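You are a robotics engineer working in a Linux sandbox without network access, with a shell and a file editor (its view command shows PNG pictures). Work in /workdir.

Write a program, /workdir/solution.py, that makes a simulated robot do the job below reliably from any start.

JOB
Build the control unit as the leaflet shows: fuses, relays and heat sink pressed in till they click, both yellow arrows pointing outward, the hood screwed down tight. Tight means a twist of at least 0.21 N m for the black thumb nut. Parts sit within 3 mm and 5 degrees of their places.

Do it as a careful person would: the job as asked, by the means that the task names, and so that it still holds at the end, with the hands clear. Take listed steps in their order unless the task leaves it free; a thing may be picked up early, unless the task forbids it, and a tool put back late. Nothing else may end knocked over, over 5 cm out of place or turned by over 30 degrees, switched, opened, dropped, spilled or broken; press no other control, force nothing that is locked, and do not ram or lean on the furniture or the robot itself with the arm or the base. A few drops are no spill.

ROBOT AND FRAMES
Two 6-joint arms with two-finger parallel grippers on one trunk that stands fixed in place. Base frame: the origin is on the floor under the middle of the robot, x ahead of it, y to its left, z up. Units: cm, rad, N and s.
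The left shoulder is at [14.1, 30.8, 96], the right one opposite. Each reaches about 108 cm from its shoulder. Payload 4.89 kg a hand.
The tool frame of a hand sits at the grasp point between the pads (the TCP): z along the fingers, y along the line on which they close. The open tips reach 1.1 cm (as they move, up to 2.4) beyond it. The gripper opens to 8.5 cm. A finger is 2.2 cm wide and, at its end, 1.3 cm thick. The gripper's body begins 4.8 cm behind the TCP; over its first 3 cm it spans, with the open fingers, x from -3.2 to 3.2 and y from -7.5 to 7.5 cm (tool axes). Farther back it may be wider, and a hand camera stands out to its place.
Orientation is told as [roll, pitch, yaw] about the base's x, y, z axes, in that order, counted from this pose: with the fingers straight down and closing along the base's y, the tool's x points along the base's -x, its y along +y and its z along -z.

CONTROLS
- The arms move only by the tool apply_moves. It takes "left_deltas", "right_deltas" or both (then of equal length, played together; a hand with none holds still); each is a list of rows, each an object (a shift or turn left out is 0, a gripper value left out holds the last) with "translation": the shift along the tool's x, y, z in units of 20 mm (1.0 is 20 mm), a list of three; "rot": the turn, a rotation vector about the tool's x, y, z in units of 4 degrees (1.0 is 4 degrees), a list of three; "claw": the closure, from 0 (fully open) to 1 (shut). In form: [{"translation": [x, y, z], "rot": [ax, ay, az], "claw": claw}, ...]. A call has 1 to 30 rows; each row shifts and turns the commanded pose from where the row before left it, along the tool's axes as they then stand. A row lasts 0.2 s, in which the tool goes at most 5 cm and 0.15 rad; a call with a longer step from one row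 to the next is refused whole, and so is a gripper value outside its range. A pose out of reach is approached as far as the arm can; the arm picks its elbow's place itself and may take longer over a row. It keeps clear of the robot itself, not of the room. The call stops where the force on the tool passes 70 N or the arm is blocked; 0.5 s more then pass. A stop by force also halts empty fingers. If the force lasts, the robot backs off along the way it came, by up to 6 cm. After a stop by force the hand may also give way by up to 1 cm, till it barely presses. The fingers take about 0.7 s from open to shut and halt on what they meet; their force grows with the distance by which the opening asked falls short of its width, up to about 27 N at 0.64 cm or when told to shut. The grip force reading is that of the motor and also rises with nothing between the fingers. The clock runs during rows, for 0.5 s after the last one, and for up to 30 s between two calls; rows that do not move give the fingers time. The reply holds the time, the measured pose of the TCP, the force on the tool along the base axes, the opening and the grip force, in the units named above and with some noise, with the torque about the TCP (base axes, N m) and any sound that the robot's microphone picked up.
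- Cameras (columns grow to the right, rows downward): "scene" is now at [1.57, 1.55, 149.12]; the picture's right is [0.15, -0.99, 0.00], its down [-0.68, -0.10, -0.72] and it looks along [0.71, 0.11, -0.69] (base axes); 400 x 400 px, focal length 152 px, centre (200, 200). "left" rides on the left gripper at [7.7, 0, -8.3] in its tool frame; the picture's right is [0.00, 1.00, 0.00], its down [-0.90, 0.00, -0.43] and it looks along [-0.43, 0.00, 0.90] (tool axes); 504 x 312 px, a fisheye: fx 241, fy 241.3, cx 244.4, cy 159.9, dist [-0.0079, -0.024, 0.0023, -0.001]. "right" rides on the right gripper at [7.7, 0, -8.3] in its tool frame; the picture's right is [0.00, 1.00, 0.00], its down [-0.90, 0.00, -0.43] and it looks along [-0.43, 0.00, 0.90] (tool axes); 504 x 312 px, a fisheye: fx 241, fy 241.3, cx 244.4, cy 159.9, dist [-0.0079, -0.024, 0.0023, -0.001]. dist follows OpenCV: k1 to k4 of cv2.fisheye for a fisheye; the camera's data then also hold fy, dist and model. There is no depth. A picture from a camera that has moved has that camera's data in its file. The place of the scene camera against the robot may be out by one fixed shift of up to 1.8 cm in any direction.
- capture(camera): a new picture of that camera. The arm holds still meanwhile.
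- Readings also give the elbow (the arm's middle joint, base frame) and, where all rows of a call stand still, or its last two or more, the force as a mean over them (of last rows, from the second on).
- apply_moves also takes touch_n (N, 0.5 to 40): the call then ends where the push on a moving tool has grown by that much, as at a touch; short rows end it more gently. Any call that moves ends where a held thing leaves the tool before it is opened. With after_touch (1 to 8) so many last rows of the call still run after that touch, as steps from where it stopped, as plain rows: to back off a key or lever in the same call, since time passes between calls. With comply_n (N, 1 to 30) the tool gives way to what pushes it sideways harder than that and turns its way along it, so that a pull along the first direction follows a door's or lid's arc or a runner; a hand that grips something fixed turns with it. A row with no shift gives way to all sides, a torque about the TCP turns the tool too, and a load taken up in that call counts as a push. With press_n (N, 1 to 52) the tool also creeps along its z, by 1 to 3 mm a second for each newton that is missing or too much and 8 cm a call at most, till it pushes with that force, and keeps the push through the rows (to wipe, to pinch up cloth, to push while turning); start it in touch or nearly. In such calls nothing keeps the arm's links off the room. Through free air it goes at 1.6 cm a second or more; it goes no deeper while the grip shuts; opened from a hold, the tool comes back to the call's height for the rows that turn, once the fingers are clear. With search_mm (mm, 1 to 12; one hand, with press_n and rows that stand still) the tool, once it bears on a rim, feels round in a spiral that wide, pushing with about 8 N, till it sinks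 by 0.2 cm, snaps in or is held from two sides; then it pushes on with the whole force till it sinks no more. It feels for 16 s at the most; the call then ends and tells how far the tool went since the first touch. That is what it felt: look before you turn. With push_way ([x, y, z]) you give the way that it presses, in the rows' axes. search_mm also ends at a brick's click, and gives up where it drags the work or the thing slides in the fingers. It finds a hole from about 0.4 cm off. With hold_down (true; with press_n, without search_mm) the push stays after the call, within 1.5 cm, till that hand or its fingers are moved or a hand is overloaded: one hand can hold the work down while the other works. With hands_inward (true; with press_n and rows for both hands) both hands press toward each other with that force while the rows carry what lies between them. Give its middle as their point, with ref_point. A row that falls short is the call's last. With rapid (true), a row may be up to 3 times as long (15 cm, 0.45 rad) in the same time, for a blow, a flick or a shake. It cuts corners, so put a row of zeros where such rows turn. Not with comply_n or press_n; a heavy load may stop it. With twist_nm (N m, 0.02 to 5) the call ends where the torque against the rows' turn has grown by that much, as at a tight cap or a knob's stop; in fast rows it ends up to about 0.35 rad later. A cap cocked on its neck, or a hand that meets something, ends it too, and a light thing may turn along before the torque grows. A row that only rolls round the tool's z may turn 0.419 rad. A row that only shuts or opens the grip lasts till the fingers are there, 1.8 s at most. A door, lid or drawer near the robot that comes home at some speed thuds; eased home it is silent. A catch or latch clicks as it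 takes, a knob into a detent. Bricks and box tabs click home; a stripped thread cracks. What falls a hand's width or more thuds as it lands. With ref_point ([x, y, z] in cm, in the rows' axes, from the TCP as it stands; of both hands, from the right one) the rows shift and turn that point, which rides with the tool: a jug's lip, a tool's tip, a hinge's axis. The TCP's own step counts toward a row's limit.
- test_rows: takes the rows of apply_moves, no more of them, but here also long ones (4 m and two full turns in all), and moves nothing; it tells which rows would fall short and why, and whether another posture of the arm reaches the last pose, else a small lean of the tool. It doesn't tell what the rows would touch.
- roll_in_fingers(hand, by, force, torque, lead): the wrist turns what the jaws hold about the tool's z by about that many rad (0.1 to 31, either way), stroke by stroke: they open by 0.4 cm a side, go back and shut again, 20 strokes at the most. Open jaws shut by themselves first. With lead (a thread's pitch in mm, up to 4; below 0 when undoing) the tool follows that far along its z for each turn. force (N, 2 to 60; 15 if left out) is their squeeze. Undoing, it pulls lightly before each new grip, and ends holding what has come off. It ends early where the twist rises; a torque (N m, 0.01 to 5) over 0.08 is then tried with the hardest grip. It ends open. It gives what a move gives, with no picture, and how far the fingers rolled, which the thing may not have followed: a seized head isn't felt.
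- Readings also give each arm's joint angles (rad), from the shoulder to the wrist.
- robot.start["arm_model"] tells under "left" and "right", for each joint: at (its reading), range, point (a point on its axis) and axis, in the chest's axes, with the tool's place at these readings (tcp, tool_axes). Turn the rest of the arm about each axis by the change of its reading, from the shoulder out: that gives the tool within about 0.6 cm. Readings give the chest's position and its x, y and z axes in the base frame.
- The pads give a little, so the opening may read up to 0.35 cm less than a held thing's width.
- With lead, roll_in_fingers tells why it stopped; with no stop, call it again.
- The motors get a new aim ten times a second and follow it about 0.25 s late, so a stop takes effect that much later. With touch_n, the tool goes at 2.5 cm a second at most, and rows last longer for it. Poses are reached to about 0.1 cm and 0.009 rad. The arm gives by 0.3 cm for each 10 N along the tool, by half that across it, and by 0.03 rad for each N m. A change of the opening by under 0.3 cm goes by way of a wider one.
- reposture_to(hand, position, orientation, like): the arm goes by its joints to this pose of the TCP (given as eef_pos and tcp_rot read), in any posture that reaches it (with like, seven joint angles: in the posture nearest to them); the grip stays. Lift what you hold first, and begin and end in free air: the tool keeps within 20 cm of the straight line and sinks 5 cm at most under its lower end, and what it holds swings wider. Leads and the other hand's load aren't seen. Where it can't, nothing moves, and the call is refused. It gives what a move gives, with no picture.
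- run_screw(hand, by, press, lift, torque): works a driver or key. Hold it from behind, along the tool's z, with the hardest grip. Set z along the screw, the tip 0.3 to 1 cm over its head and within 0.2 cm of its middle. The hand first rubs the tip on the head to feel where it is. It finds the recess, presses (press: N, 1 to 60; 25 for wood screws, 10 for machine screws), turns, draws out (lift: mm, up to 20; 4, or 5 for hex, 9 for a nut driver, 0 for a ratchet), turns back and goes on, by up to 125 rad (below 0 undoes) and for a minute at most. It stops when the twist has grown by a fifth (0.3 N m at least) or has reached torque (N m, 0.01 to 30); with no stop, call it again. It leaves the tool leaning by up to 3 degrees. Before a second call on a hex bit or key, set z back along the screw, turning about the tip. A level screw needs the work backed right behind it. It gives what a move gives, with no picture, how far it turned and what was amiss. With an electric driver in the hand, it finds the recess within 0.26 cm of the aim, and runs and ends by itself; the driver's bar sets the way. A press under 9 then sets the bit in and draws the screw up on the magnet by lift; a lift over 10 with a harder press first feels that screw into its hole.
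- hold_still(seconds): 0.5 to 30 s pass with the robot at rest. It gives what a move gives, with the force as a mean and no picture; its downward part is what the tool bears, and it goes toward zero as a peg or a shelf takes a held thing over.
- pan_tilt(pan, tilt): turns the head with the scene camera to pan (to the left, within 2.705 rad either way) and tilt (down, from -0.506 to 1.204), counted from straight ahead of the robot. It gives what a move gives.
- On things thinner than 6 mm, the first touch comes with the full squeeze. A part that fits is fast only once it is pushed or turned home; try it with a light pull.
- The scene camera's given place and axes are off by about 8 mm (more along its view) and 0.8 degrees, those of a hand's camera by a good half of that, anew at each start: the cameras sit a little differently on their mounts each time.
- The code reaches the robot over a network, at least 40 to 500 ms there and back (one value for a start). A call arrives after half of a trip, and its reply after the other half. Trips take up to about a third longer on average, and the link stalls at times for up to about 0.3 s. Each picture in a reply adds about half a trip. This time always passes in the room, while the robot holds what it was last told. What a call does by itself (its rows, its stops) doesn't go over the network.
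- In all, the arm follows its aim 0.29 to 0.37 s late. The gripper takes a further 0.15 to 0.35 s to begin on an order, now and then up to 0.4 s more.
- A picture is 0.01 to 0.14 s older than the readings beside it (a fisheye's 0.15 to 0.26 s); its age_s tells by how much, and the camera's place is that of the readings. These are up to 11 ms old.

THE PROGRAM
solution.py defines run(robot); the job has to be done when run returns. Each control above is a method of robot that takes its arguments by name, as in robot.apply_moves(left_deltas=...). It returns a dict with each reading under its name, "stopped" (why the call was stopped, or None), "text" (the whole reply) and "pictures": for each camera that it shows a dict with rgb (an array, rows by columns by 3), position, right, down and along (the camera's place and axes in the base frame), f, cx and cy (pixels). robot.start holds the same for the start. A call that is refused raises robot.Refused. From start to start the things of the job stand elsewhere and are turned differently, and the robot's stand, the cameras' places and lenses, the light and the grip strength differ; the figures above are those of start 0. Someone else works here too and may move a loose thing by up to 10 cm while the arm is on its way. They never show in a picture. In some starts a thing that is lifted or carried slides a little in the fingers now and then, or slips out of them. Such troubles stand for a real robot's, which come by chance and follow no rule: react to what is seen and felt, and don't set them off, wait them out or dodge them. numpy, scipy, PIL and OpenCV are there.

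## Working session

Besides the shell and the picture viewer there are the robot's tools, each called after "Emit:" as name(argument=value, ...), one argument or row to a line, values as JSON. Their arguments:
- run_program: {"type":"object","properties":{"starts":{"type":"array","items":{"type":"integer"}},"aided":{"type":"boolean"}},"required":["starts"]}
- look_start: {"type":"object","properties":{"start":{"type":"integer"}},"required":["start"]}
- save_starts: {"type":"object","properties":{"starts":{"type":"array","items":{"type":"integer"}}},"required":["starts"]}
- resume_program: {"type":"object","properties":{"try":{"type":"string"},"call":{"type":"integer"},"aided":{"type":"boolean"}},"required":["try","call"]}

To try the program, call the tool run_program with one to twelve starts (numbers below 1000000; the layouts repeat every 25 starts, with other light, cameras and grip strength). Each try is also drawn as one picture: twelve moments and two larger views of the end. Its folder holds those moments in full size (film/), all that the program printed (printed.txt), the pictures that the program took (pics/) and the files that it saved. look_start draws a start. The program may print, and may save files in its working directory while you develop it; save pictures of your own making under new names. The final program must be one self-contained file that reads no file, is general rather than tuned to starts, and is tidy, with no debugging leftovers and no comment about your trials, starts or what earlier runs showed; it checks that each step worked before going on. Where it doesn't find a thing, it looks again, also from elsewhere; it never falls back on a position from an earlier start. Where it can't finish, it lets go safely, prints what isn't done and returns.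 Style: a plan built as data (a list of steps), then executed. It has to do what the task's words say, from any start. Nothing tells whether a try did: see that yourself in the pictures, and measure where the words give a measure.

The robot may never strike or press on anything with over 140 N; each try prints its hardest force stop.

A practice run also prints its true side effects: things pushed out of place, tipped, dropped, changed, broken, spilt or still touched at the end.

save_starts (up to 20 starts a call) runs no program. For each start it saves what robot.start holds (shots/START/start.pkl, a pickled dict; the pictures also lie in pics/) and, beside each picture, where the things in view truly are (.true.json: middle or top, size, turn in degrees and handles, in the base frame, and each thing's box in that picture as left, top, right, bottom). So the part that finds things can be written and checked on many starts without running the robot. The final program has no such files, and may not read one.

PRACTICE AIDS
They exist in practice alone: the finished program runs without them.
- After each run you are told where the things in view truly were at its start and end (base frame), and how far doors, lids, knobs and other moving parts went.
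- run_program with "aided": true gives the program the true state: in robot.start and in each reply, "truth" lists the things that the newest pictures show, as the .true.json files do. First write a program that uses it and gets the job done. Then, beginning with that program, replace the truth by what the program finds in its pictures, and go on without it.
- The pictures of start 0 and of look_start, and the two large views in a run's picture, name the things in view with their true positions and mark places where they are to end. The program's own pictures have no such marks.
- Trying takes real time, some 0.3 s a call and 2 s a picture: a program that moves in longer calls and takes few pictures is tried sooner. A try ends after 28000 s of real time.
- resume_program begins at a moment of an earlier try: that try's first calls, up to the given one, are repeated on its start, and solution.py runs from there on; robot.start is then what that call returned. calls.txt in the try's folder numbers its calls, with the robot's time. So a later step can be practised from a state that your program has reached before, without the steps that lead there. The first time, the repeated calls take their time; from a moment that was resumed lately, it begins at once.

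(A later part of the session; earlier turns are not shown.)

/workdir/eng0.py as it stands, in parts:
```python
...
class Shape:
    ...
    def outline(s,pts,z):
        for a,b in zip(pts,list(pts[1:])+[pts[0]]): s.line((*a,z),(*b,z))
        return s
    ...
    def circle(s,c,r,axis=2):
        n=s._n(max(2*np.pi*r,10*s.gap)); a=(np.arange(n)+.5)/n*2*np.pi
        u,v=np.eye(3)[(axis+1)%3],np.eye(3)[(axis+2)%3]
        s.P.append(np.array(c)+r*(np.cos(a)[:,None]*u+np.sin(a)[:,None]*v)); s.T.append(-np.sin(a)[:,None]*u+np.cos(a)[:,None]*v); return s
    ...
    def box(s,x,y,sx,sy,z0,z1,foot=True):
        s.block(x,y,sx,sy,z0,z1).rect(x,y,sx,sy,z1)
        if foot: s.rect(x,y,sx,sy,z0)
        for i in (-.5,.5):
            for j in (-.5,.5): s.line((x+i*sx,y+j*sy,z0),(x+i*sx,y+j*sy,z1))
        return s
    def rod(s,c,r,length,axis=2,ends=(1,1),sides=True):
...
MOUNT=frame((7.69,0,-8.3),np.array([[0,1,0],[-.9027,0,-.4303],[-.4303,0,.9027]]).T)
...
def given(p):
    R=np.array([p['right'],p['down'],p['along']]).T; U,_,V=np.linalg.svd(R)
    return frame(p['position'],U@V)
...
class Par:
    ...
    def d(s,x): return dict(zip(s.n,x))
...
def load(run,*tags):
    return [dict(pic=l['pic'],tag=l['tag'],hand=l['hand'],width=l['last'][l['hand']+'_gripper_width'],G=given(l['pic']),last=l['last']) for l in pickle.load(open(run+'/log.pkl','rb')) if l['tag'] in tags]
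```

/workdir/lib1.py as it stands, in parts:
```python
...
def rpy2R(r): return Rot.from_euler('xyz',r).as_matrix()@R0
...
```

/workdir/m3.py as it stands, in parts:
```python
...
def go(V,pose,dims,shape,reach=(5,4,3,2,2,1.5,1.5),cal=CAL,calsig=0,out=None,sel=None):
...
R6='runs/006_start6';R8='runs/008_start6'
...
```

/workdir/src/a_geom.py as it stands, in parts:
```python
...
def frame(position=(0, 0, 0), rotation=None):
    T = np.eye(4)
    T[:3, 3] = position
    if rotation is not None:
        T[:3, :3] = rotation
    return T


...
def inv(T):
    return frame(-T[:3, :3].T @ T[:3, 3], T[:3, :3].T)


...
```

View /tmp/a.png

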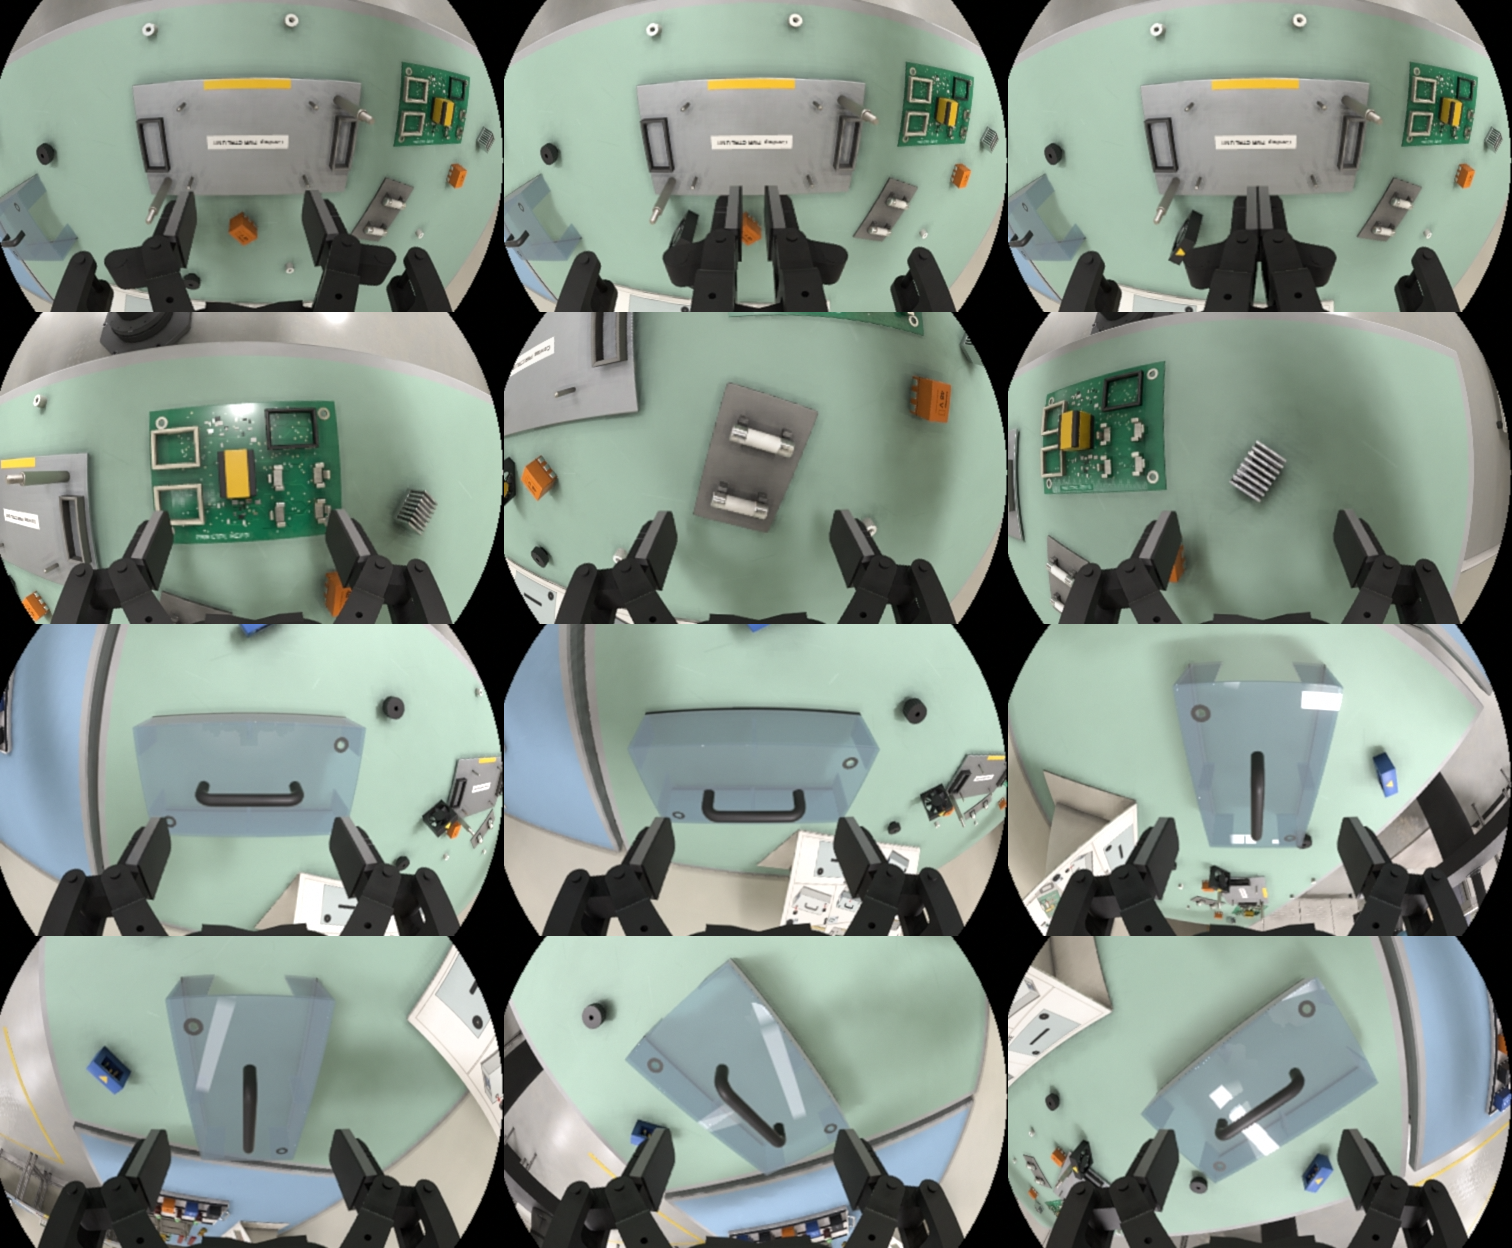

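View /tmp/b.png

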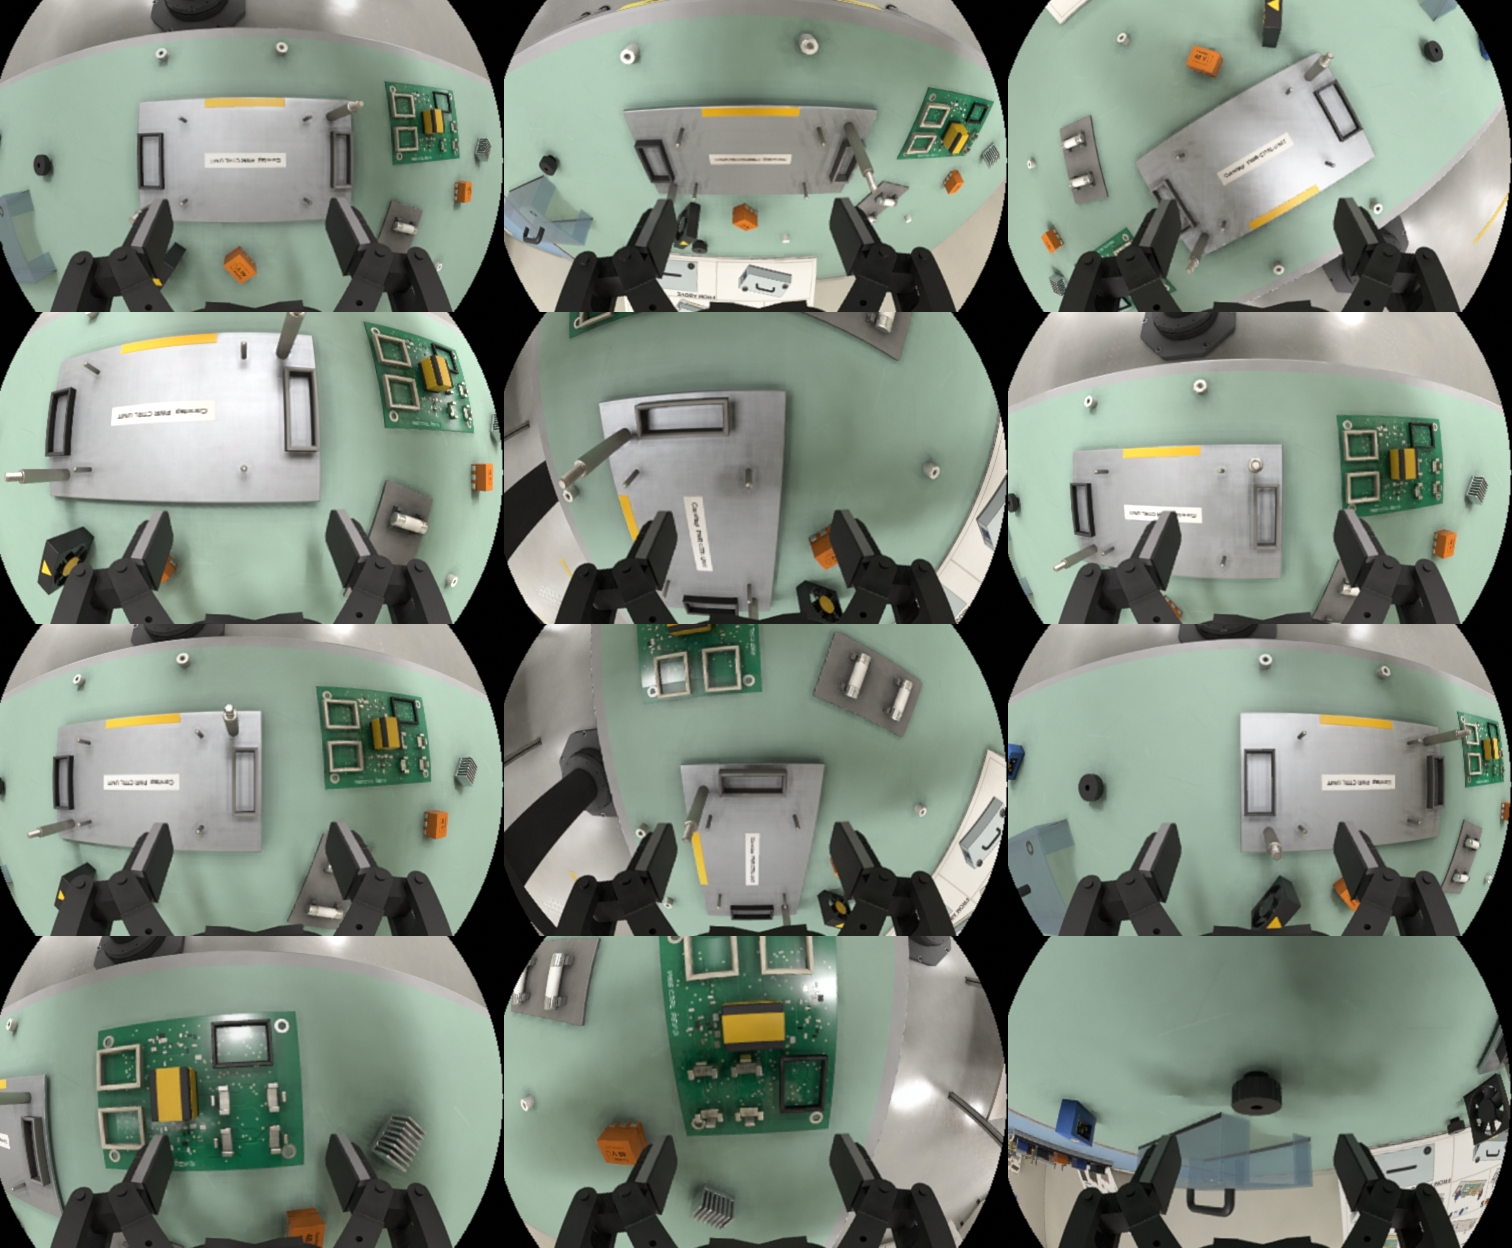

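```bash
cd /workdir && cat runs/006_start6/printed.txt | head -60; sed -n '/^def run/,$p' runs/006_start6/solution.py
```

```text
go 6.4 [73.78, 21.02, 88.12] [0.002, 0.004, 0.0] [66.15 21.07 96.43] [ 0.4301 -0.     -0.9028] [-4.e-04  1.e+00 -1.e-04] [0.11, 0.628, 0.0, 1.421, 2.046, 1.573, 0.11] [0.5, 0.8, 0.5] 8.53 0.0
hold 8.6 [73.78, 21.06, 88.15] [0.0, 0.0, 0.0] [66.15 21.08 96.44] [ 0.4302 -0.     -0.9027] [-4.e-04  1.e+00 -2.e-04] [0.11, 0.625, 0.0, 1.424, 2.051, 1.571, 0.11] [-0.8, -0.2, 0.0] 8.53 0.2
hold 10.8 [73.78, 21.06, 88.15] [0.0, 0.0, 0.0] [66.15 21.08 96.44] [ 0.4302 -0.     -0.9027] [-4.e-04  1.e+00 -2.e-04] [0.11, 0.625, 0.0, 1.424, 2.051, 1.571, 0.11] [0.6, 0.8, 0.2] 8.53 0.1
hold 13.1 [73.78, 21.06, 88.15] [0.0, 0.0, 0.0] [66.15 21.08 96.44] [ 0.4302 -0.     -0.9027] [-4.e-04  1.e+00 -2.e-04] [0.11, 0.625, 0.0, 1.424, 2.051, 1.571, 0.11] [-0.5, -0.2, 0.7] 8.53 0.1
zero 15.1 [73.78, 21.06, 88.15] [0.0, 0.0, 0.0] [66.15 21.08 96.44] [ 0.4302 -0.     -0.9027] [-4.e-04  1.e+00 -2.e-04] [0.11, 0.625, 0.0, 1.424, 2.051, 1.571, 0.11] [0.2, 0.8, -1.0] 8.53 0.1
zero 17.1 [73.78, 21.06, 88.15] [0.0, 0.0, 0.0] [66.15 21.08 96.44] [ 0.4302 -0.     -0.9027] [-4.e-04  1.e+00 -2.e-04] [0.11, 0.625, 0.0, 1.424, 2.051, 1.571, 0.11] [-0.3, -0.8, 0.7] 8.53 0.1
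+0.02 19.1 [73.88, 21.08, 88.16] [0.0, 0.0, 0.0] [66.27 21.09 96.45] [ 4.302e-01 -1.000e-04 -9.028e-01] [-3.e-04  1.e+00 -3.e-04] [0.11, 0.628, 0.0, 1.421, 2.049, 1.571, 0.11] [1.1, 0.8, -0.3] 8.53 0.1
+0.02 21.1 [73.88, 21.08, 88.17] [0.0, 0.0, 0.0] [66.27 21.09 96.45] [ 4.302e-01 -1.000e-04 -9.028e-01] [-3.e-04  1.e+00 -3.e-04] [0.11, 0.628, 0.0, 1.421, 2.049, 1.571, 0.11] [0.4, -0.3, 0.7] 8.53 0.1
+0.02 23.0 [73.88, 21.08, 88.05] [0.0, 0.0, 0.0] [66.25 21.12 96.34] [ 0.4301  0.     -0.9028] [-5.e-04  1.e+00 -2.e-04] [0.11, 0.628, 0.0, 1.422, 2.051, 1.571, 0.11] [0.3, 0.3, 1.2] 8.53 0.0
+0.02 25.0 [73.88, 21.08, 88.06] [0.0, 0.0, 0.0] [66.26 21.12 96.34] [ 0.4301  0.     -0.9028] [-5.e-04  1.e+00 -2.e-04] [0.11, 0.628, 0.0, 1.422, 2.051, 1.571, 0.11] [0.6, -0.9, 0.0] 8.53 0.1
+0.02 27.0 [73.89, 21.08, 87.95] [0.0, 0.0, 0.0] [66.26 21.08 96.22] [ 0.4303 -0.     -0.9027] [-4.e-04  1.e+00 -2.e-04] [0.11, 0.63, 0.0, 1.424, 2.053, 1.571, 0.11] [0.3, 0.4, 0.3] 8.53 0.1
yz0.02 29.2 [73.89, 21.08, 87.96] [0.0, 0.0, 0.0] [66.25 21.08 96.22] [ 0.4303 -0.     -0.9027] [-4.e-04  1.e+00 -2.e-04] [0.11, 0.63, 0.0, 1.424, 2.053, 1.571, 0.11] [-0.1, 0.2, 0.2] 8.53 0.0
yz0.02 31.2 [73.91, 20.98, 87.98] [0.0, 0.0, 0.0] [66.26 21.   96.25] [ 4.303e-01  1.000e-04 -9.027e-01] [-6.e-04  1.e+00 -1.e-04] [0.11, 0.63, 0.0, 1.422, 2.053, 1.571, 0.11] [1.4, -0.7, -0.4] 8.53 0.0
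yz0.02 33.2 [73.91, 20.98, 87.98] [0.0, 0.0, 0.0] [66.26 21.   96.25] [ 4.303e-01  1.000e-04 -9.027e-01] [-6.e-04  1.e+00 -1.e-04] [0.11, 0.63, 0.0, 1.422, 2.053, 1.571, 0.11] [0.7, -0.2, -1.0] 8.53 0.1
yz0.02 35.2 [73.9, 20.97, 87.86] [0.0, 0.0, 0.0] [66.27 20.98 96.14] [ 0.4301 -0.     -0.9028] [-3.e-04  1.e+00 -2.e-04] [0.11, 0.632, 0.0, 1.422, 2.054, 1.571, 0.11] [0.1, 0.2, -0.7] 8.53 0.1
yz0.02 37.2 [73.9, 20.98, 87.86] [0.0, 0.0, 0.0] [66.27 20.98 96.14] [ 0.4301 -0.     -0.9028] [-3.e-04  1.e+00 -2.e-04] [0.11, 0.632, 0.0, 1.422, 2.054, 1.571, 0.11] [-1.0, 0.1, -0.1] 8.53 0.1
rot.0035 39.2 [73.9, 20.97, 87.86] [0.0, 0.0, 0.0] [66.27 20.97 96.14] [ 4.301e-01 -1.000e-04 -9.028e-01] [-3.e-04  1.e+00 -2.e-04] [0.11, 0.632, 0.0, 1.422, 2.054, 1.571, 0.11] [-0.9, 0.0, -0.5] 8.53 0.2
rot.0035 41.2 [73.9, 20.97, 87.86] [0.0, 0.0, -0.009] [66.26 21.04 96.14] [ 0.4303 -0.0037 -0.9027] [ 8.2e-03  1.0e+00 -2.0e-04] [0.11, 0.632, 0.0, 1.422, 2.054, 1.571, 0.101] [0.4, 0.4, -0.3] 8.53 0.1
rot.0035 43.2 [73.9, 20.97, 87.86] [0.0, 0.0, -0.009] [66.26 21.04 96.14] [ 0.4304 -0.0037 -0.9027] [ 8.2e-03  1.0e+00 -2.0e-04] [0.11, 0.632, 0.0, 1.422, 2.054, 1.571, 0.101] [0.8, 0.3, 0.1] 8.53 0.1
+2 45.7 [71.93, 20.86, 87.91] [0.0, 0.0, -0.009] [64.3  20.93 96.17] [ 0.4302 -0.004  -0.9027] [ 7.9e-03  1.0e+00 -6.0e-04] [0.115, 0.592, 0.0, 1.489, 2.082, 1.571, 0.106] [0.9, -0.3, -1.7] 8.53 0.1
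-2 48.1 [73.89, 20.93, 87.81] [0.0, 0.0, -0.009] [66.27 21.01 96.1 ] [ 0.4302 -0.0035 -0.9027] [ 0.008  1.    -0.   ] [0.112, 0.632, 0.0, 1.422, 2.056, 1.571, 0.103] [-0.2, 0.1, -0.7] 8.53 0.1
-2 50.5 [75.89, 20.89, 87.95] [0.0, 0.0, -0.009] [68.24 20.99 96.22] [ 0.4302 -0.0036 -0.9027] [ 0.0082  1.     -0.    ] [0.108, 0.672, 0.0, 1.349, 2.021, 1.571, 0.099] [-0.3, -0.5, -0.8] 8.53 0.0
+2 53.0 [73.88, 20.9, 87.89] [0.0, 0.0, -0.009] [66.26 20.99 96.17] [ 0.4303 -0.0036 -0.9026] [ 8.1e-03  1.0e+00 -1.0e-04] [0.112, 0.632, 0.0, 1.422, 2.054, 1.571, 0.103] [0.0, -0.1, -0.5] 8.53 0.2
grip6 56.1 [73.89, 20.89, 87.88] [0.0, 0.0, -0.009] [66.26 20.99 96.17] [ 0.4304 -0.0036 -0.9026] [ 8.1e-03  1.0e+00 -1.0e-04] [0.112, 0.632, 0.0, 1.422, 2.054, 1.571, 0.103] [0.0, 0.2, 0.8] 6.04 0.1
grip4 58.9 [73.89, 20.89, 87.88] [0.0, 0.0, -0.009] [66.26 20.99 96.16] [ 0.4303 -0.0036 -0.9026] [ 8.2e-03  1.0e+00 -1.0e-04] [0.112, 0.632, 0.0, 1.422, 2.054, 1.571, 0.103] [-0.4, 0.2, -0.1] 4.01 0.1
grip3 61.7 [73.89, 20.89, 87.88] [0.0, 0.0, -0.009] [66.26 20.99 96.16] [ 0.4303 -0.0036 -0.9026] [ 8.1e-03  1.0e+00 -1.0e-04] [0.112, 0.632, 0.0, 1.422, 2.054, 1.571, 0.103] [0.3, 0.1, -0.2] 3.04 0.0
grip2 64.5 [73.89, 20.89, 87.88] [0.0, 0.0, -0.009] [66.26 20.99 96.17] [ 0.4304 -0.0036 -0.9026] [ 8.1e-03  1.0e+00 -1.0e-04] [0.112, 0.632, 0.0, 1.422, 2.054, 1.571, 0.103] [-0.2, 0.3, -0.3] 2.04 0.1
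grip1.2 67.3 [73.89, 20.89, 87.88] [0.0, 0.0, -0.009] [66.26 20.99 96.17] [ 0.4303 -0.0036 -0.9026] [ 8.1e-03  1.0e+00 -1.0e-04] [0.112, 0.632, 0.0, 1.422, 2.054, 1.571, 0.103] [0.9, -0.2, 0.3] 1.24 0.1
grip0 70.1 [73.89, 20.89, 87.88] [0.0, 0.0, -0.009] [66.26 20.99 96.16] [ 0.4303 -0.0036 -0.9026] [ 8.1e-03  1.0e+00 -1.0e-04] [0.112, 0.632, 0.0, 1.422, 2.054, 1.571, 0.103] [0.3, 0.6, -0.1] 0.0 27.2
grip8.5 73.5 [73.89, 20.89, 87.88] [0.0, 0.0, -0.009] [66.26 20.99 96.16] [ 0.4304 -0.0036 -0.9026] [ 8.1e-03  1.0e+00 -1.0e-04] [0.112, 0.632, 0.0, 1.422, 2.054, 1.571, 0.103] [0.2, -0.2, 0.2] 8.5 0.1
right hand out of reach, approached as far as the arm can row 7 (row 7: joint 3 at its end (1 is at the shoulder); short by 0.9 cm and 0.122 rad)
def run(robot):
    a=Arm(robot)
    h='left'
    def show(tag):
        p=a.cap(h,'test'); l=a.last
        print(tag,l['clock'],l[h+'_eef_pos'],l[h+'_tcp_rot'],p['position'],p['along'],p['right'],l[h+'_joint angles'],l[h+'_wrist_force'],l[h+'_gripper_width'],l[h+'_finger_force'])
    a.go('right',[60,-45,102],R0)
    a.go(h,[74,21,88],R0); show('go')
    for i in range(3):
        a.last=robot.hold_still(seconds=0.5); show('hold')
    for i in range(2):
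        a.play(h,[{}]); show('zero')
    for i in range(5):
        a.play(h,[{'translation':[0.01,0,0]}]); show('+0.02')
    for i in range(5):
        a.play(h,[{'translation':[0,-0.01,0.01]}]); show('yz0.02')
    for i in range(3):
        a.play(h,[{'rot':[0,0,0.05]}]); show('rot.0035')
    a.play(h,[{'translation':[1,0,0]},{},{}]); show('+2')
    a.play(h,[{'translation':[-1,0,0]},{},{}]); show('-2')
    a.play(h,[{'translation':[-1,0,0]},{},{}]); show('-2')
    a.play(h,[{'translation':[1,0,0]},{},{}]); show('+2')
    for w in (6,4,3,2,1.2,0,8.5):
        a.grip(h,w); show('grip%g'%w); a.log[-1]['tag']='grip'
    def shots(h,P,d,tag,vs):
        for yaw,pitch in vs:
            p,R=view(P,d,yaw,pitch)
            p0,_=a.pose(h)
            if np.linalg.norm(p0[:2]-p[:2])>9 and min(p0[2],p[2])<86:
                a.go(h,[p0[0],p0[1],max(p0[2],86)],a.pose(h)[1])
                a.go(h,[p[0],p[1],max(p[2],86)],R)
            a.go(h,p,R,rest=3); a.cap(h,tag)
    V=[(0,0),(0,-25),(80,0),(150,15),(-80,0),(-150,15)]
    shots('left',[70.1,45,74.5],16,'board',[(0,25),(0,-25),(90,0),(160,20),(-90,0),(-90,-25)])
    shots('left',[85.3,39.5,75],15,'fuse',V)
    shots('left',[73.4,58.8,75],15,'sink',[(0,25)]+V[1:5])
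    shots('left',[79.4,52.3,75],15,'relay',[(0,25)]+V[1:5])
    shots('left',[63,24.9,75],14,'spacer',[(0,25),(0,-25)])
    shots('left',[86,12.5,77],16,'fan',[(-20,0),(-34,-25),(56,-15),(146,15),(-124,-5),(-170,25)])
    shots('left',[75.1,-5.6,75],14,'nut',[(-30,10),(-30,-30)])
    a.go('left',[70,0,95],R0)
    a.go('left',[60,55,102],R0)
    shots('right',[71.5,-23.3,76],16,'inlet',[(0,25),(47,-25),(137,-15),(-43,-25),(-133,-15)])
    shots('right',[88.1,-19.8,78],25,'hood',[(17,0),(17,-25),(107,-20),(-73,-20),(-130,-10),(160,0)])
    a.go('right',[70,-20,102],R0)
    a.save()
```

```bash
cd /workdir && cat > m5.py <<'E'
from m3 import *
CR=np.array([-0.263,0.447,-0.075,-0.001,-0.003,-0.003])
def hood(s,d):
    L,W,H=d['L'],d['W'],d['H']
    s.box(0,0,L,W,0,H)
    for i in (-1,1):
        s.circle((i*d['hx'],i*d['hy'],H),d['ro']); s.circle((i*d['hx'],i*d['hy'],H),d['ri'])
        s.rod((i*d['px'],0,H),d['br'],1.4,ends=(0,0))
    s.rod((-3,0,d['bz']),d['br'],6,axis=0,ends=(0,0))
V=load(R6,'hood')
go(V,(88.1,-19.8,107),dict(L=22.6,W=12.6,H=5.8,hx=8.8,hy=4.4,ro=.8,ri=.35,px=4.5,br=.65,bz=8.6),hood,reach=(8,6,5,4,3,2,2,1.5),cal=CR,out='/tmp/a.png')
go(load(R6,'inlet'),(71.5,-23.3,47),dict(l=2,w=5,h=3.2,a=-.5,b=.75,c=.7),lambda s,d:s.box(0,0,d['l'],d['w'],0,d['h']).outline([(d['a'],-d['c']),(d['b'],0),(d['a'],d['c'])],d['h']),cal=CR,out='/tmp/b.png')
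E
python3 m5.py
```

```text
cx=-0.263  cy=0.447  cz=-0.075  ra=-0.001  rb=-0.003  rc=-0.003  x=88.027  y=-19.784  yaw=1.870  L=22.545  W=12.499  H=5.760  hx=8.783  hy=4.386  ro=0.771  ri=0.371  px=4.492  br=0.558  bz=8.570
cx=-0.263  cy=0.447  cz=-0.075  ra=-0.001  rb=-0.003  rc=-0.003  x=71.470  y=-23.297  yaw=0.833  l=1.954  w=4.905  h=3.217  a=-0.297  b=0.768  c=0.717
```

View /tmp/a.png

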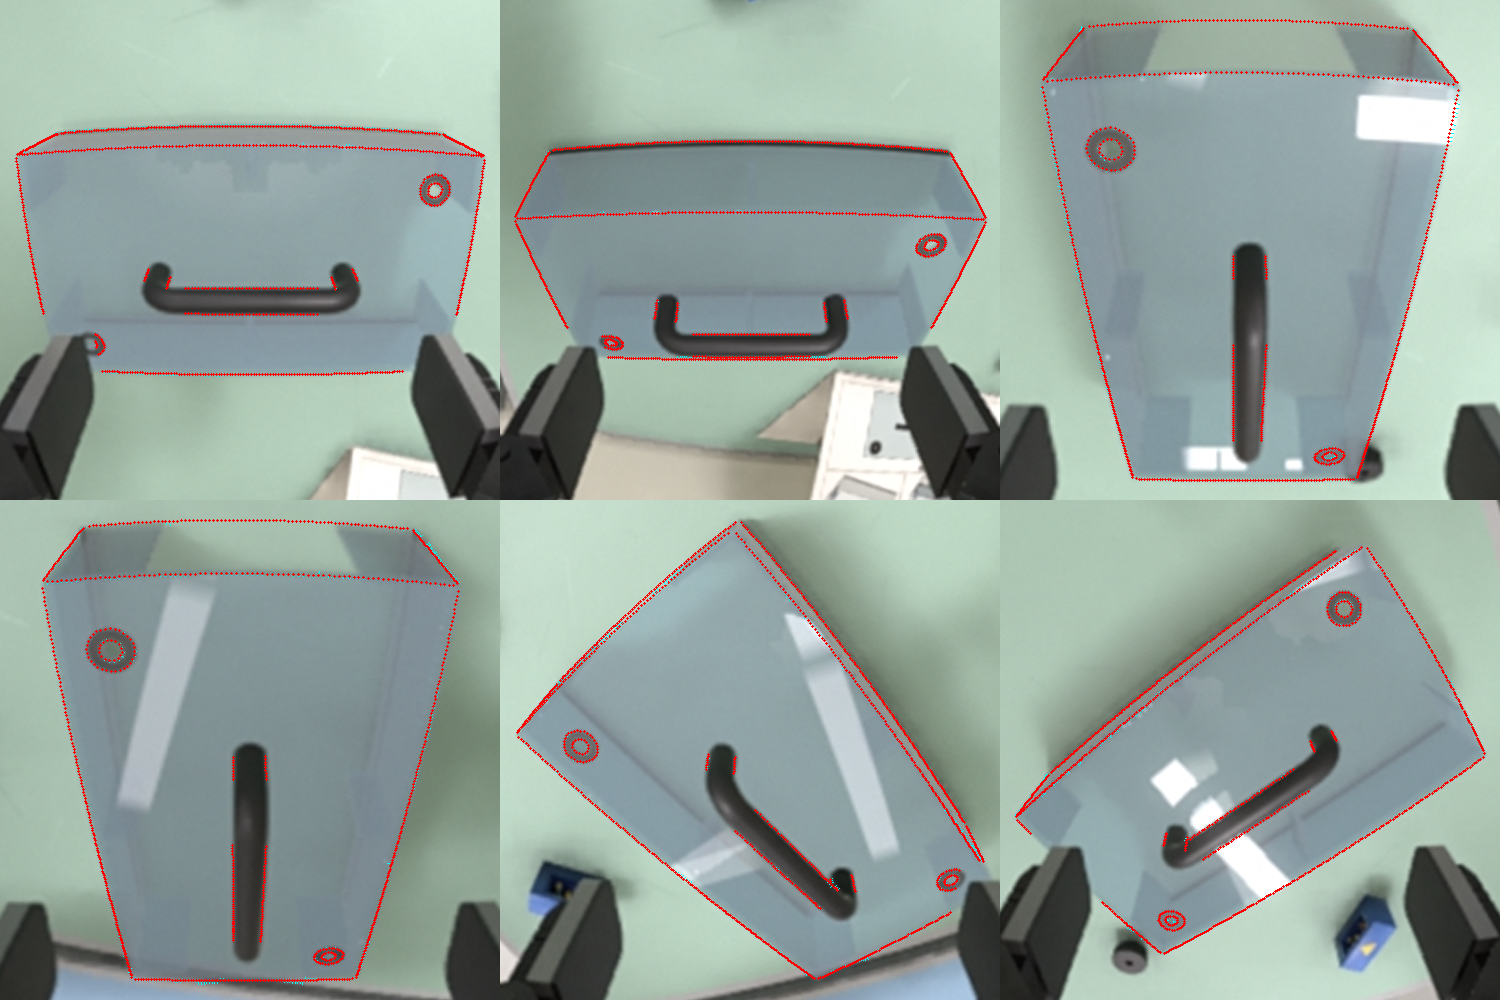

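View /tmp/b.png

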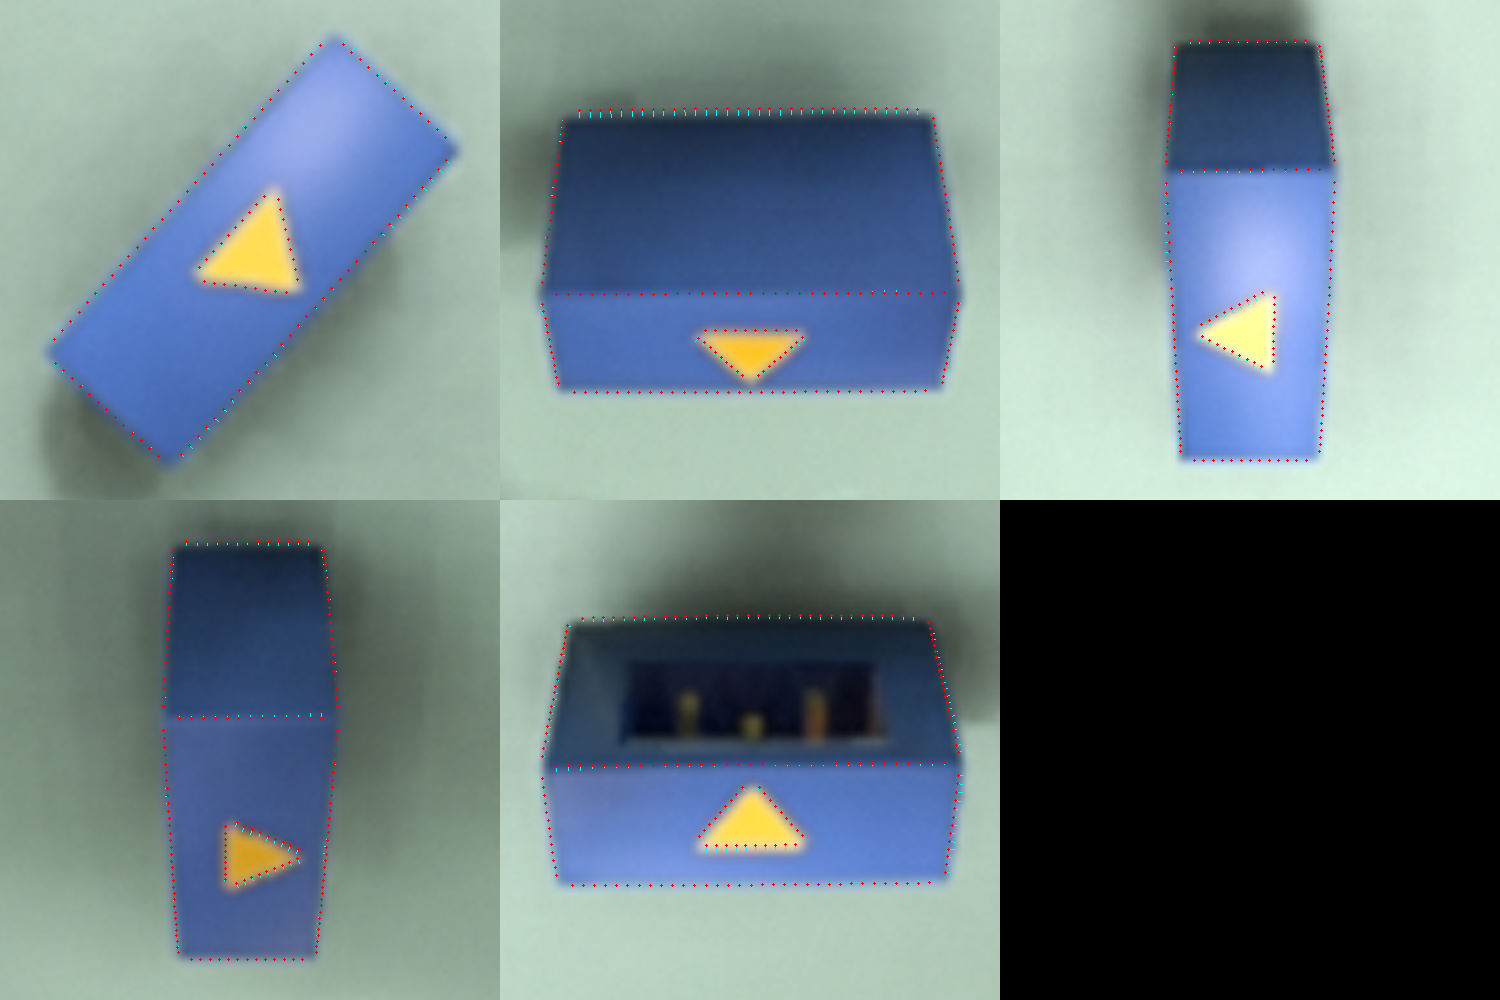

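```bash
cd /workdir && ls runs/008_start6/pics | head -5; cat runs/008_start6/pics/$(ls runs/008_start6/pics | grep json | head -1); df -h /workdir | tail -1; python3 - <<'E'
from eng0 import *
import glob
L=pickle.load(open('runs/008_start6/log.pkl','rb'))
fs=sorted(glob.glob('runs/008_start6/pics/*.png')); print(len(fs),len(L))
im=cv2.imread(fs[-1])[...,::-1]; print(np.abs(im.astype(int)-L[-1]['pic']['rgb']).max())
from lib1 import rpy2R
np.set_printoptions(precision=3,suppress=True,linewidth=200)
for run in ['runs/006_start6','runs/008_start6','runs/005_start1']:
  L=pickle.load(open(run+'/log.pkl','rb'))
  for h in ('left','right'):
    A=[];b=[];rr=[]
    for l in L:
        if l['hand']!=h or l['tag'] in('test','grip'): continue
        G=given(l['pic']); T=frame(l['last'][h+'_eef_pos'],rpy2R(l['last'][h+'_tcp_rot']))
        Tc=G@inv(MOUNT)
        A.append(np.c_[T[:3,:3],np.eye(3)]); b.append(Tc[:3,3]-T[:3,3]); rr.append(Rotation.from_matrix(T[:3,:3].T@Tc[:3,:3]).as_rotvec())
    A=np.vstack(A);b=np.concatenate(b)
    x=np.linalg.lstsq(A,b,rcond=None)[0]; x3=np.linalg.lstsq(A[:,:3],b,rcond=None)[0]; x4=np.linalg.lstsq(A[:,3:],b,rcond=None)[0]
    print(run,h,len(rr),x,np.std(A@x-b).round(3),'tool only',x3,np.std(A[:,:3]@x3-b).round(3),'base only',x4,np.std(A[:,3:]@x4-b).round(3),np.mean(rr,0)*1000,np.std(rr,0)*1000)
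for s in range(0,25,4):
    d=pickle.load(open(f'shots/{s}/start.pkl','rb'))
    for h in ('left','right'):
        T=frame(d[h+'_eef_pos'],rpy2R(d[h+'_tcp_rot'])); Tc=given(d['pictures'][h])@inv(MOUNT)
        print(s,h,(inv(T)@Tc)[:3,3],Rotation.from_matrix(T[:3,:3].T@Tc[:3,:3]).as_rotvec()*1000,end=' | ')
    print()
E
```

```text
000_left.json
000_left.png
000_right.json
000_right.png
000_scene.json
{"position": [36.01, 41.71, 113.13], "right": [-0.0006, 1.0, -0.0003], "down": [0.9027, 0.0006, 0.4303], "along": [0.4303, 0.0, -0.9027], "f": 241.0, "cx": 244.4, "cy": 159.9, "fy": 241.3, "dist": [-0.0079, -0.024, 0.0023, -0.001], "model": "fisheye", "age_s": 0.21}/dev/vda        252G  1.6G   80G   2% /
44 41
0
runs/006_start6 left 32 [-0.003 -0.003 -0.011  0.058  0.012 -0.03 ] 0.019 tool only [-0.016  0.002  0.022] 0.03 base only [ 0.058  0.012 -0.019] 0.019 [ 0.248 -0.054 -0.556] [0.754 0.629 0.591]
runs/006_start6 right 11 [-0.003  0.002 -0.02  -0.039  0.023  0.051] 0.016 tool only [-0.008  0.006 -0.069] 0.032 base only [-0.039  0.024  0.07 ] 0.017 [-0.045  0.241 -0.581] [0.651 0.742 0.576]
runs/008_start6 left 35 [-0.001 -0.001 -0.008  0.057  0.007 -0.024] 0.014 tool only [-0.018  0.001  0.014] 0.03 base only [ 0.058  0.007 -0.016] 0.014 [-0.018 -0.013 -0.425] [0.634 0.483 0.558]
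runs/008_start6 right 6 [-0.001  0.004 -0.029 -0.031  0.016  0.027] 0.012 tool only [ 0.002  0.024 -0.057] 0.02 base only [-0.034  0.017  0.056] 0.013 [-0.64   0.226 -0.674] [0.763 0.762 0.916]
runs/005_start1 left 40 [ 0.003  0.014  0.001  0.047 -0.005 -0.013] 0.023 tool only [0.011 0.01  0.014] 0.033 base only [ 0.046 -0.008 -0.014] 0.024 [ 0.138 -0.262 -1.426] [0.966 0.807 0.9  ]
runs/005_start1 right 18 [-0.002  0.015 -0.012 -0.027  0.026  0.032] 0.023 tool only [-0.007  0.012 -0.043] 0.032 base only [-0.027  0.024  0.044] 0.024 [-0.285 -0.028 -1.595] [0.897 0.881 0.519]
0 left [0.042 0.032 0.024] [ 0.666 -2.102  0.301] | 0 right [-0.025 -0.065 -0.073] [ 0.497 -0.953  0.062] | 
4 left [ 0.091 -0.021  0.02 ] [0.835 1.341 0.489] | 4 right [-0.036 -0.027 -0.056] [0.362 2.537 0.493] | 
8 left [0.009 0.099 0.01 ] [-0.724 -1.341 -1.693] | 8 right [ 0.007 -0.04  -0.072] [-1.029 -1.565 -1.5  ] | 
12 left [0.098 0.035 0.038] [-1.156  0.985 -1.991] | 12 right [-0.015 -0.025 -0.065] [-1.338  0.671 -1.782] | 
16 left [-0.074 -0.014  0.037] [-0.005 -0.447  1.889] | 16 right [ 0.047  0.024 -0.093] [-0.003 -0.357  2.101] | 
20 left [-0.071 -0.044  0.049] [ 0.16  -0.133  1.604] | 20 right [ 0.056  0.001 -0.073] [-0.364 -0.447  1.608] | 
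24 left [-0.09  0.02  0.02] [-0.503 -0.    -0.798] | 24 right [ 0.047  0.03  -0.082] [-0.575 -0.314 -0.653] | 
```

```bash
cd /workdir && cat > /tmp/g.py <<'E'
import sys; sys.path.insert(0,'/workdir')
from m3 import *
import eng0
for gam in (1,1.6,2.2):
    print('gamma',gam)
    def ld(run,*t):
        V=load(run,*t)
        for v in V: v['img']=cv2.GaussianBlur(((v['pic']['rgb']/255.)**gam*255*0.6**(1-gam)/gam).astype(np.float32),(0,0),0.6)
        return V
    CR=np.array([-0.263,0.447,-0.075,-0.001,-0.003,-0.003])
    go(ld(R6,'inlet'),(71.5,-23.3,47),dict(l=2,w=5,h=3.2,a=-.3,b=.75,c=.7),lambda s,d:s.box(0,0,d['l'],d['w'],0,d['h']).outline([(d['a'],-d['c']),(d['b'],0),(d['a'],d['c'])],d['h']),cal=CR)
    go(ld(R6,'relay'),(79.4,52.3,2),dict(l=2.8,w=2.1,h=2.5),lambda s,d:s.box(0,0,d['l'],d['w'],0,d['h']))
    go(ld(R6,'fan'),(86,12.5,-124),dict(l=1.5,w=5,h=5,a=-.5,b=.65,c=.7),lambda s,d:s.box(0,0,d['l'],d['w'],0,d['h']).outline([(d['a'],-d['c']),(d['b'],0),(d['a'],d['c'])],d['h']))
    go(ld(R6,'spacer'),(63,24.9,0),dict(r=.6,h=1.2,ri=.25),lambda s,d:s.rod((0,0,0),d['r'],d['h']).circle((0,0,d['h']),d['ri']))
    go(ld(R6,'nut')+ld(R8,'nut'),(75.1,-5.6,0),dict(r=1.4,h=1.9,h0=.7,r0=.8,ri=.3),lambda s,d:s.rod((0,0,d['h0']),d['r'],d['h']-d['h0']).rod((0,0,0),d['r0'],d['h0'],ends=(1,0)).circle((0,0,d['h']),d['ri']))
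E
python3 /tmp/g.py | sed 's/.*rc=[-0-9.]* //'; cat m2.py
```

```text
gamma 1
 x=71.470  y=-23.297  yaw=0.833  l=1.954  w=4.906  h=3.217  a=-0.296  b=0.763  c=0.724
 x=79.500  y=52.283  yaw=0.044  l=2.762  w=2.079  h=2.424
 x=86.010  y=12.536  yaw=-2.168  l=1.461  w=4.944  h=4.948  a=-0.537  b=0.875  c=0.707
 x=63.031  y=24.904  yaw=0.000  r=0.585  h=1.190  ri=0.241
 x=75.107  y=-5.548  yaw=0.000  r=1.365  h=1.863  h0=0.708  r0=0.757  ri=0.311
gamma 1.6
 x=71.473  y=-23.301  yaw=0.833  l=1.959  w=4.926  h=3.221  a=-0.288  b=0.775  c=0.707
 x=79.489  y=52.278  yaw=0.042  l=2.762  w=2.071  h=2.437
 x=86.009  y=12.536  yaw=-2.169  l=1.479  w=4.968  h=4.954  a=-0.523  b=0.703  c=0.734
 x=63.026  y=24.903  yaw=0.000  r=0.579  h=1.196  ri=0.261
 x=75.105  y=-5.547  yaw=0.000  r=1.376  h=1.864  h0=0.715  r0=0.778  ri=0.329
gamma 2.2
 x=71.468  y=-23.306  yaw=0.832  l=1.950  w=4.937  h=3.232  a=-0.272  b=0.752  c=0.684
 x=79.481  y=52.279  yaw=0.045  l=2.755  w=2.054  h=2.443
 x=86.009  y=12.535  yaw=-2.169  l=1.497  w=4.985  h=4.957  a=-0.503  b=0.570  c=0.828
 x=63.025  y=24.902  yaw=-0.000  r=0.572  h=1.200  ri=0.281
 x=75.103  y=-5.549  yaw=0.000  r=1.386  h=1.864  h0=0.724  r0=0.793  ri=0.340
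from eng0 import *
V=load('runs/008_start6','chassis','stud','pillar','pocket')
p=Par()
p.many(.7,cx=0,cy=0,cz=0); p.many(.01,ra=0,rb=0,rc=0)
p.many(.5,x=74.7,y=21); p.add('z',74,0); p.add('yaw',-np.pi/2,.02)
p.many(0,L=22.6); p.many(.1,W=12.6,h=.5,lx=8,ly=1.4,sx=8,sy=.9,s0=-5.8)
p.many(0,k0=0,k1=0,k2=0)
def base(d,cn):
    s=Shape(.4,cn)
    s.block(0,0,d['L'],d['W'],0,d['h']).rect(0,0,d['L'],d['W'],d['h']).rect(0,0,d['lx'],d['ly'],d['h']).rect(0,d['s0'],d['sx'],d['sy'],d['h'])
    return s
def fin(s,d,x,v):
    C=v['G']@nudge(x[:6])
    return s,inv(C)@flat(d['x'],d['y'],d['z'],d['yaw']),inv(C)@v['G']@inv(MOUNT),(d['k0'],d['k1'],d['k2'])
def build(x,v,cn):
    d=p.d(x); s=base(d,cn)
    for sg in (-1,1):
        s.block(sg*9.8,0,3,6.2,0,1.5); s.block(sg*8.7,sg*4.3,1.2,1.2,0,8)
    return fin(s,d,x,v)
x,sd=solve(V[:8],build,p.v,p.s,(10,8,6,4,3,2),False)
x,sd=solve(V,build,x,p.s,(3,2,2,1.5)); p.show(x,sd)
s2=list(p.s); s2[-3:]=[.02,3,3]
x2,sd=solve(V,build,x,s2,(2,1.5,1.5)); p.show(x2,sd)
s2=list(p.s); s2[p.n.index('L')]=.3
x2,sd=solve(V,build,x,s2,(2,1.5,1.5)); p.show(x2,sd)
p.v=list(x)
p.many(.2,ax=6.2,ay=4.2,ar=.2,ah=2.5,px=8.7,py=4.3,pr=.5,ph=6.2,tr=.3,th=7.8,fx=-9.9,fw=2.1,fl=5.6,fh=1.5,ix=9.7,iw=2.6,il=5.6,ih=1.4)
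def build2(x,v,cn):
    d=p.d(x); s=base(d,cn); s.gap=.2
    for i in (-1,1):
        for j in (-1,1): s.rod((i*d['ax'],j*d['ay'],d['h']),d['ar'],d['ah']-d['h'],ends=(1,1))
        s.rod((i*d['px'],i*d['py'],d['h']),d['pr'],d['ph']-d['h']); s.rod((i*d['px'],i*d['py'],d['ph']),d['tr'],d['th']-d['ph'],ends=(0,1))
    s.box(d['fx'],0,d['fw'],d['fl'],d['h'],d['fh']); s.box(d['ix'],0,d['iw'],d['il'],d['h'],d['ih'])
    return fin(s,d,x,v)
x,sd=solve(V,build2,p.v,p.s,(4,3,3,2,2,1.5)); p.show(x,sd)
overlay([V[i] for i in (1,2,9,17,22,26)],'/tmp/a.png')
```

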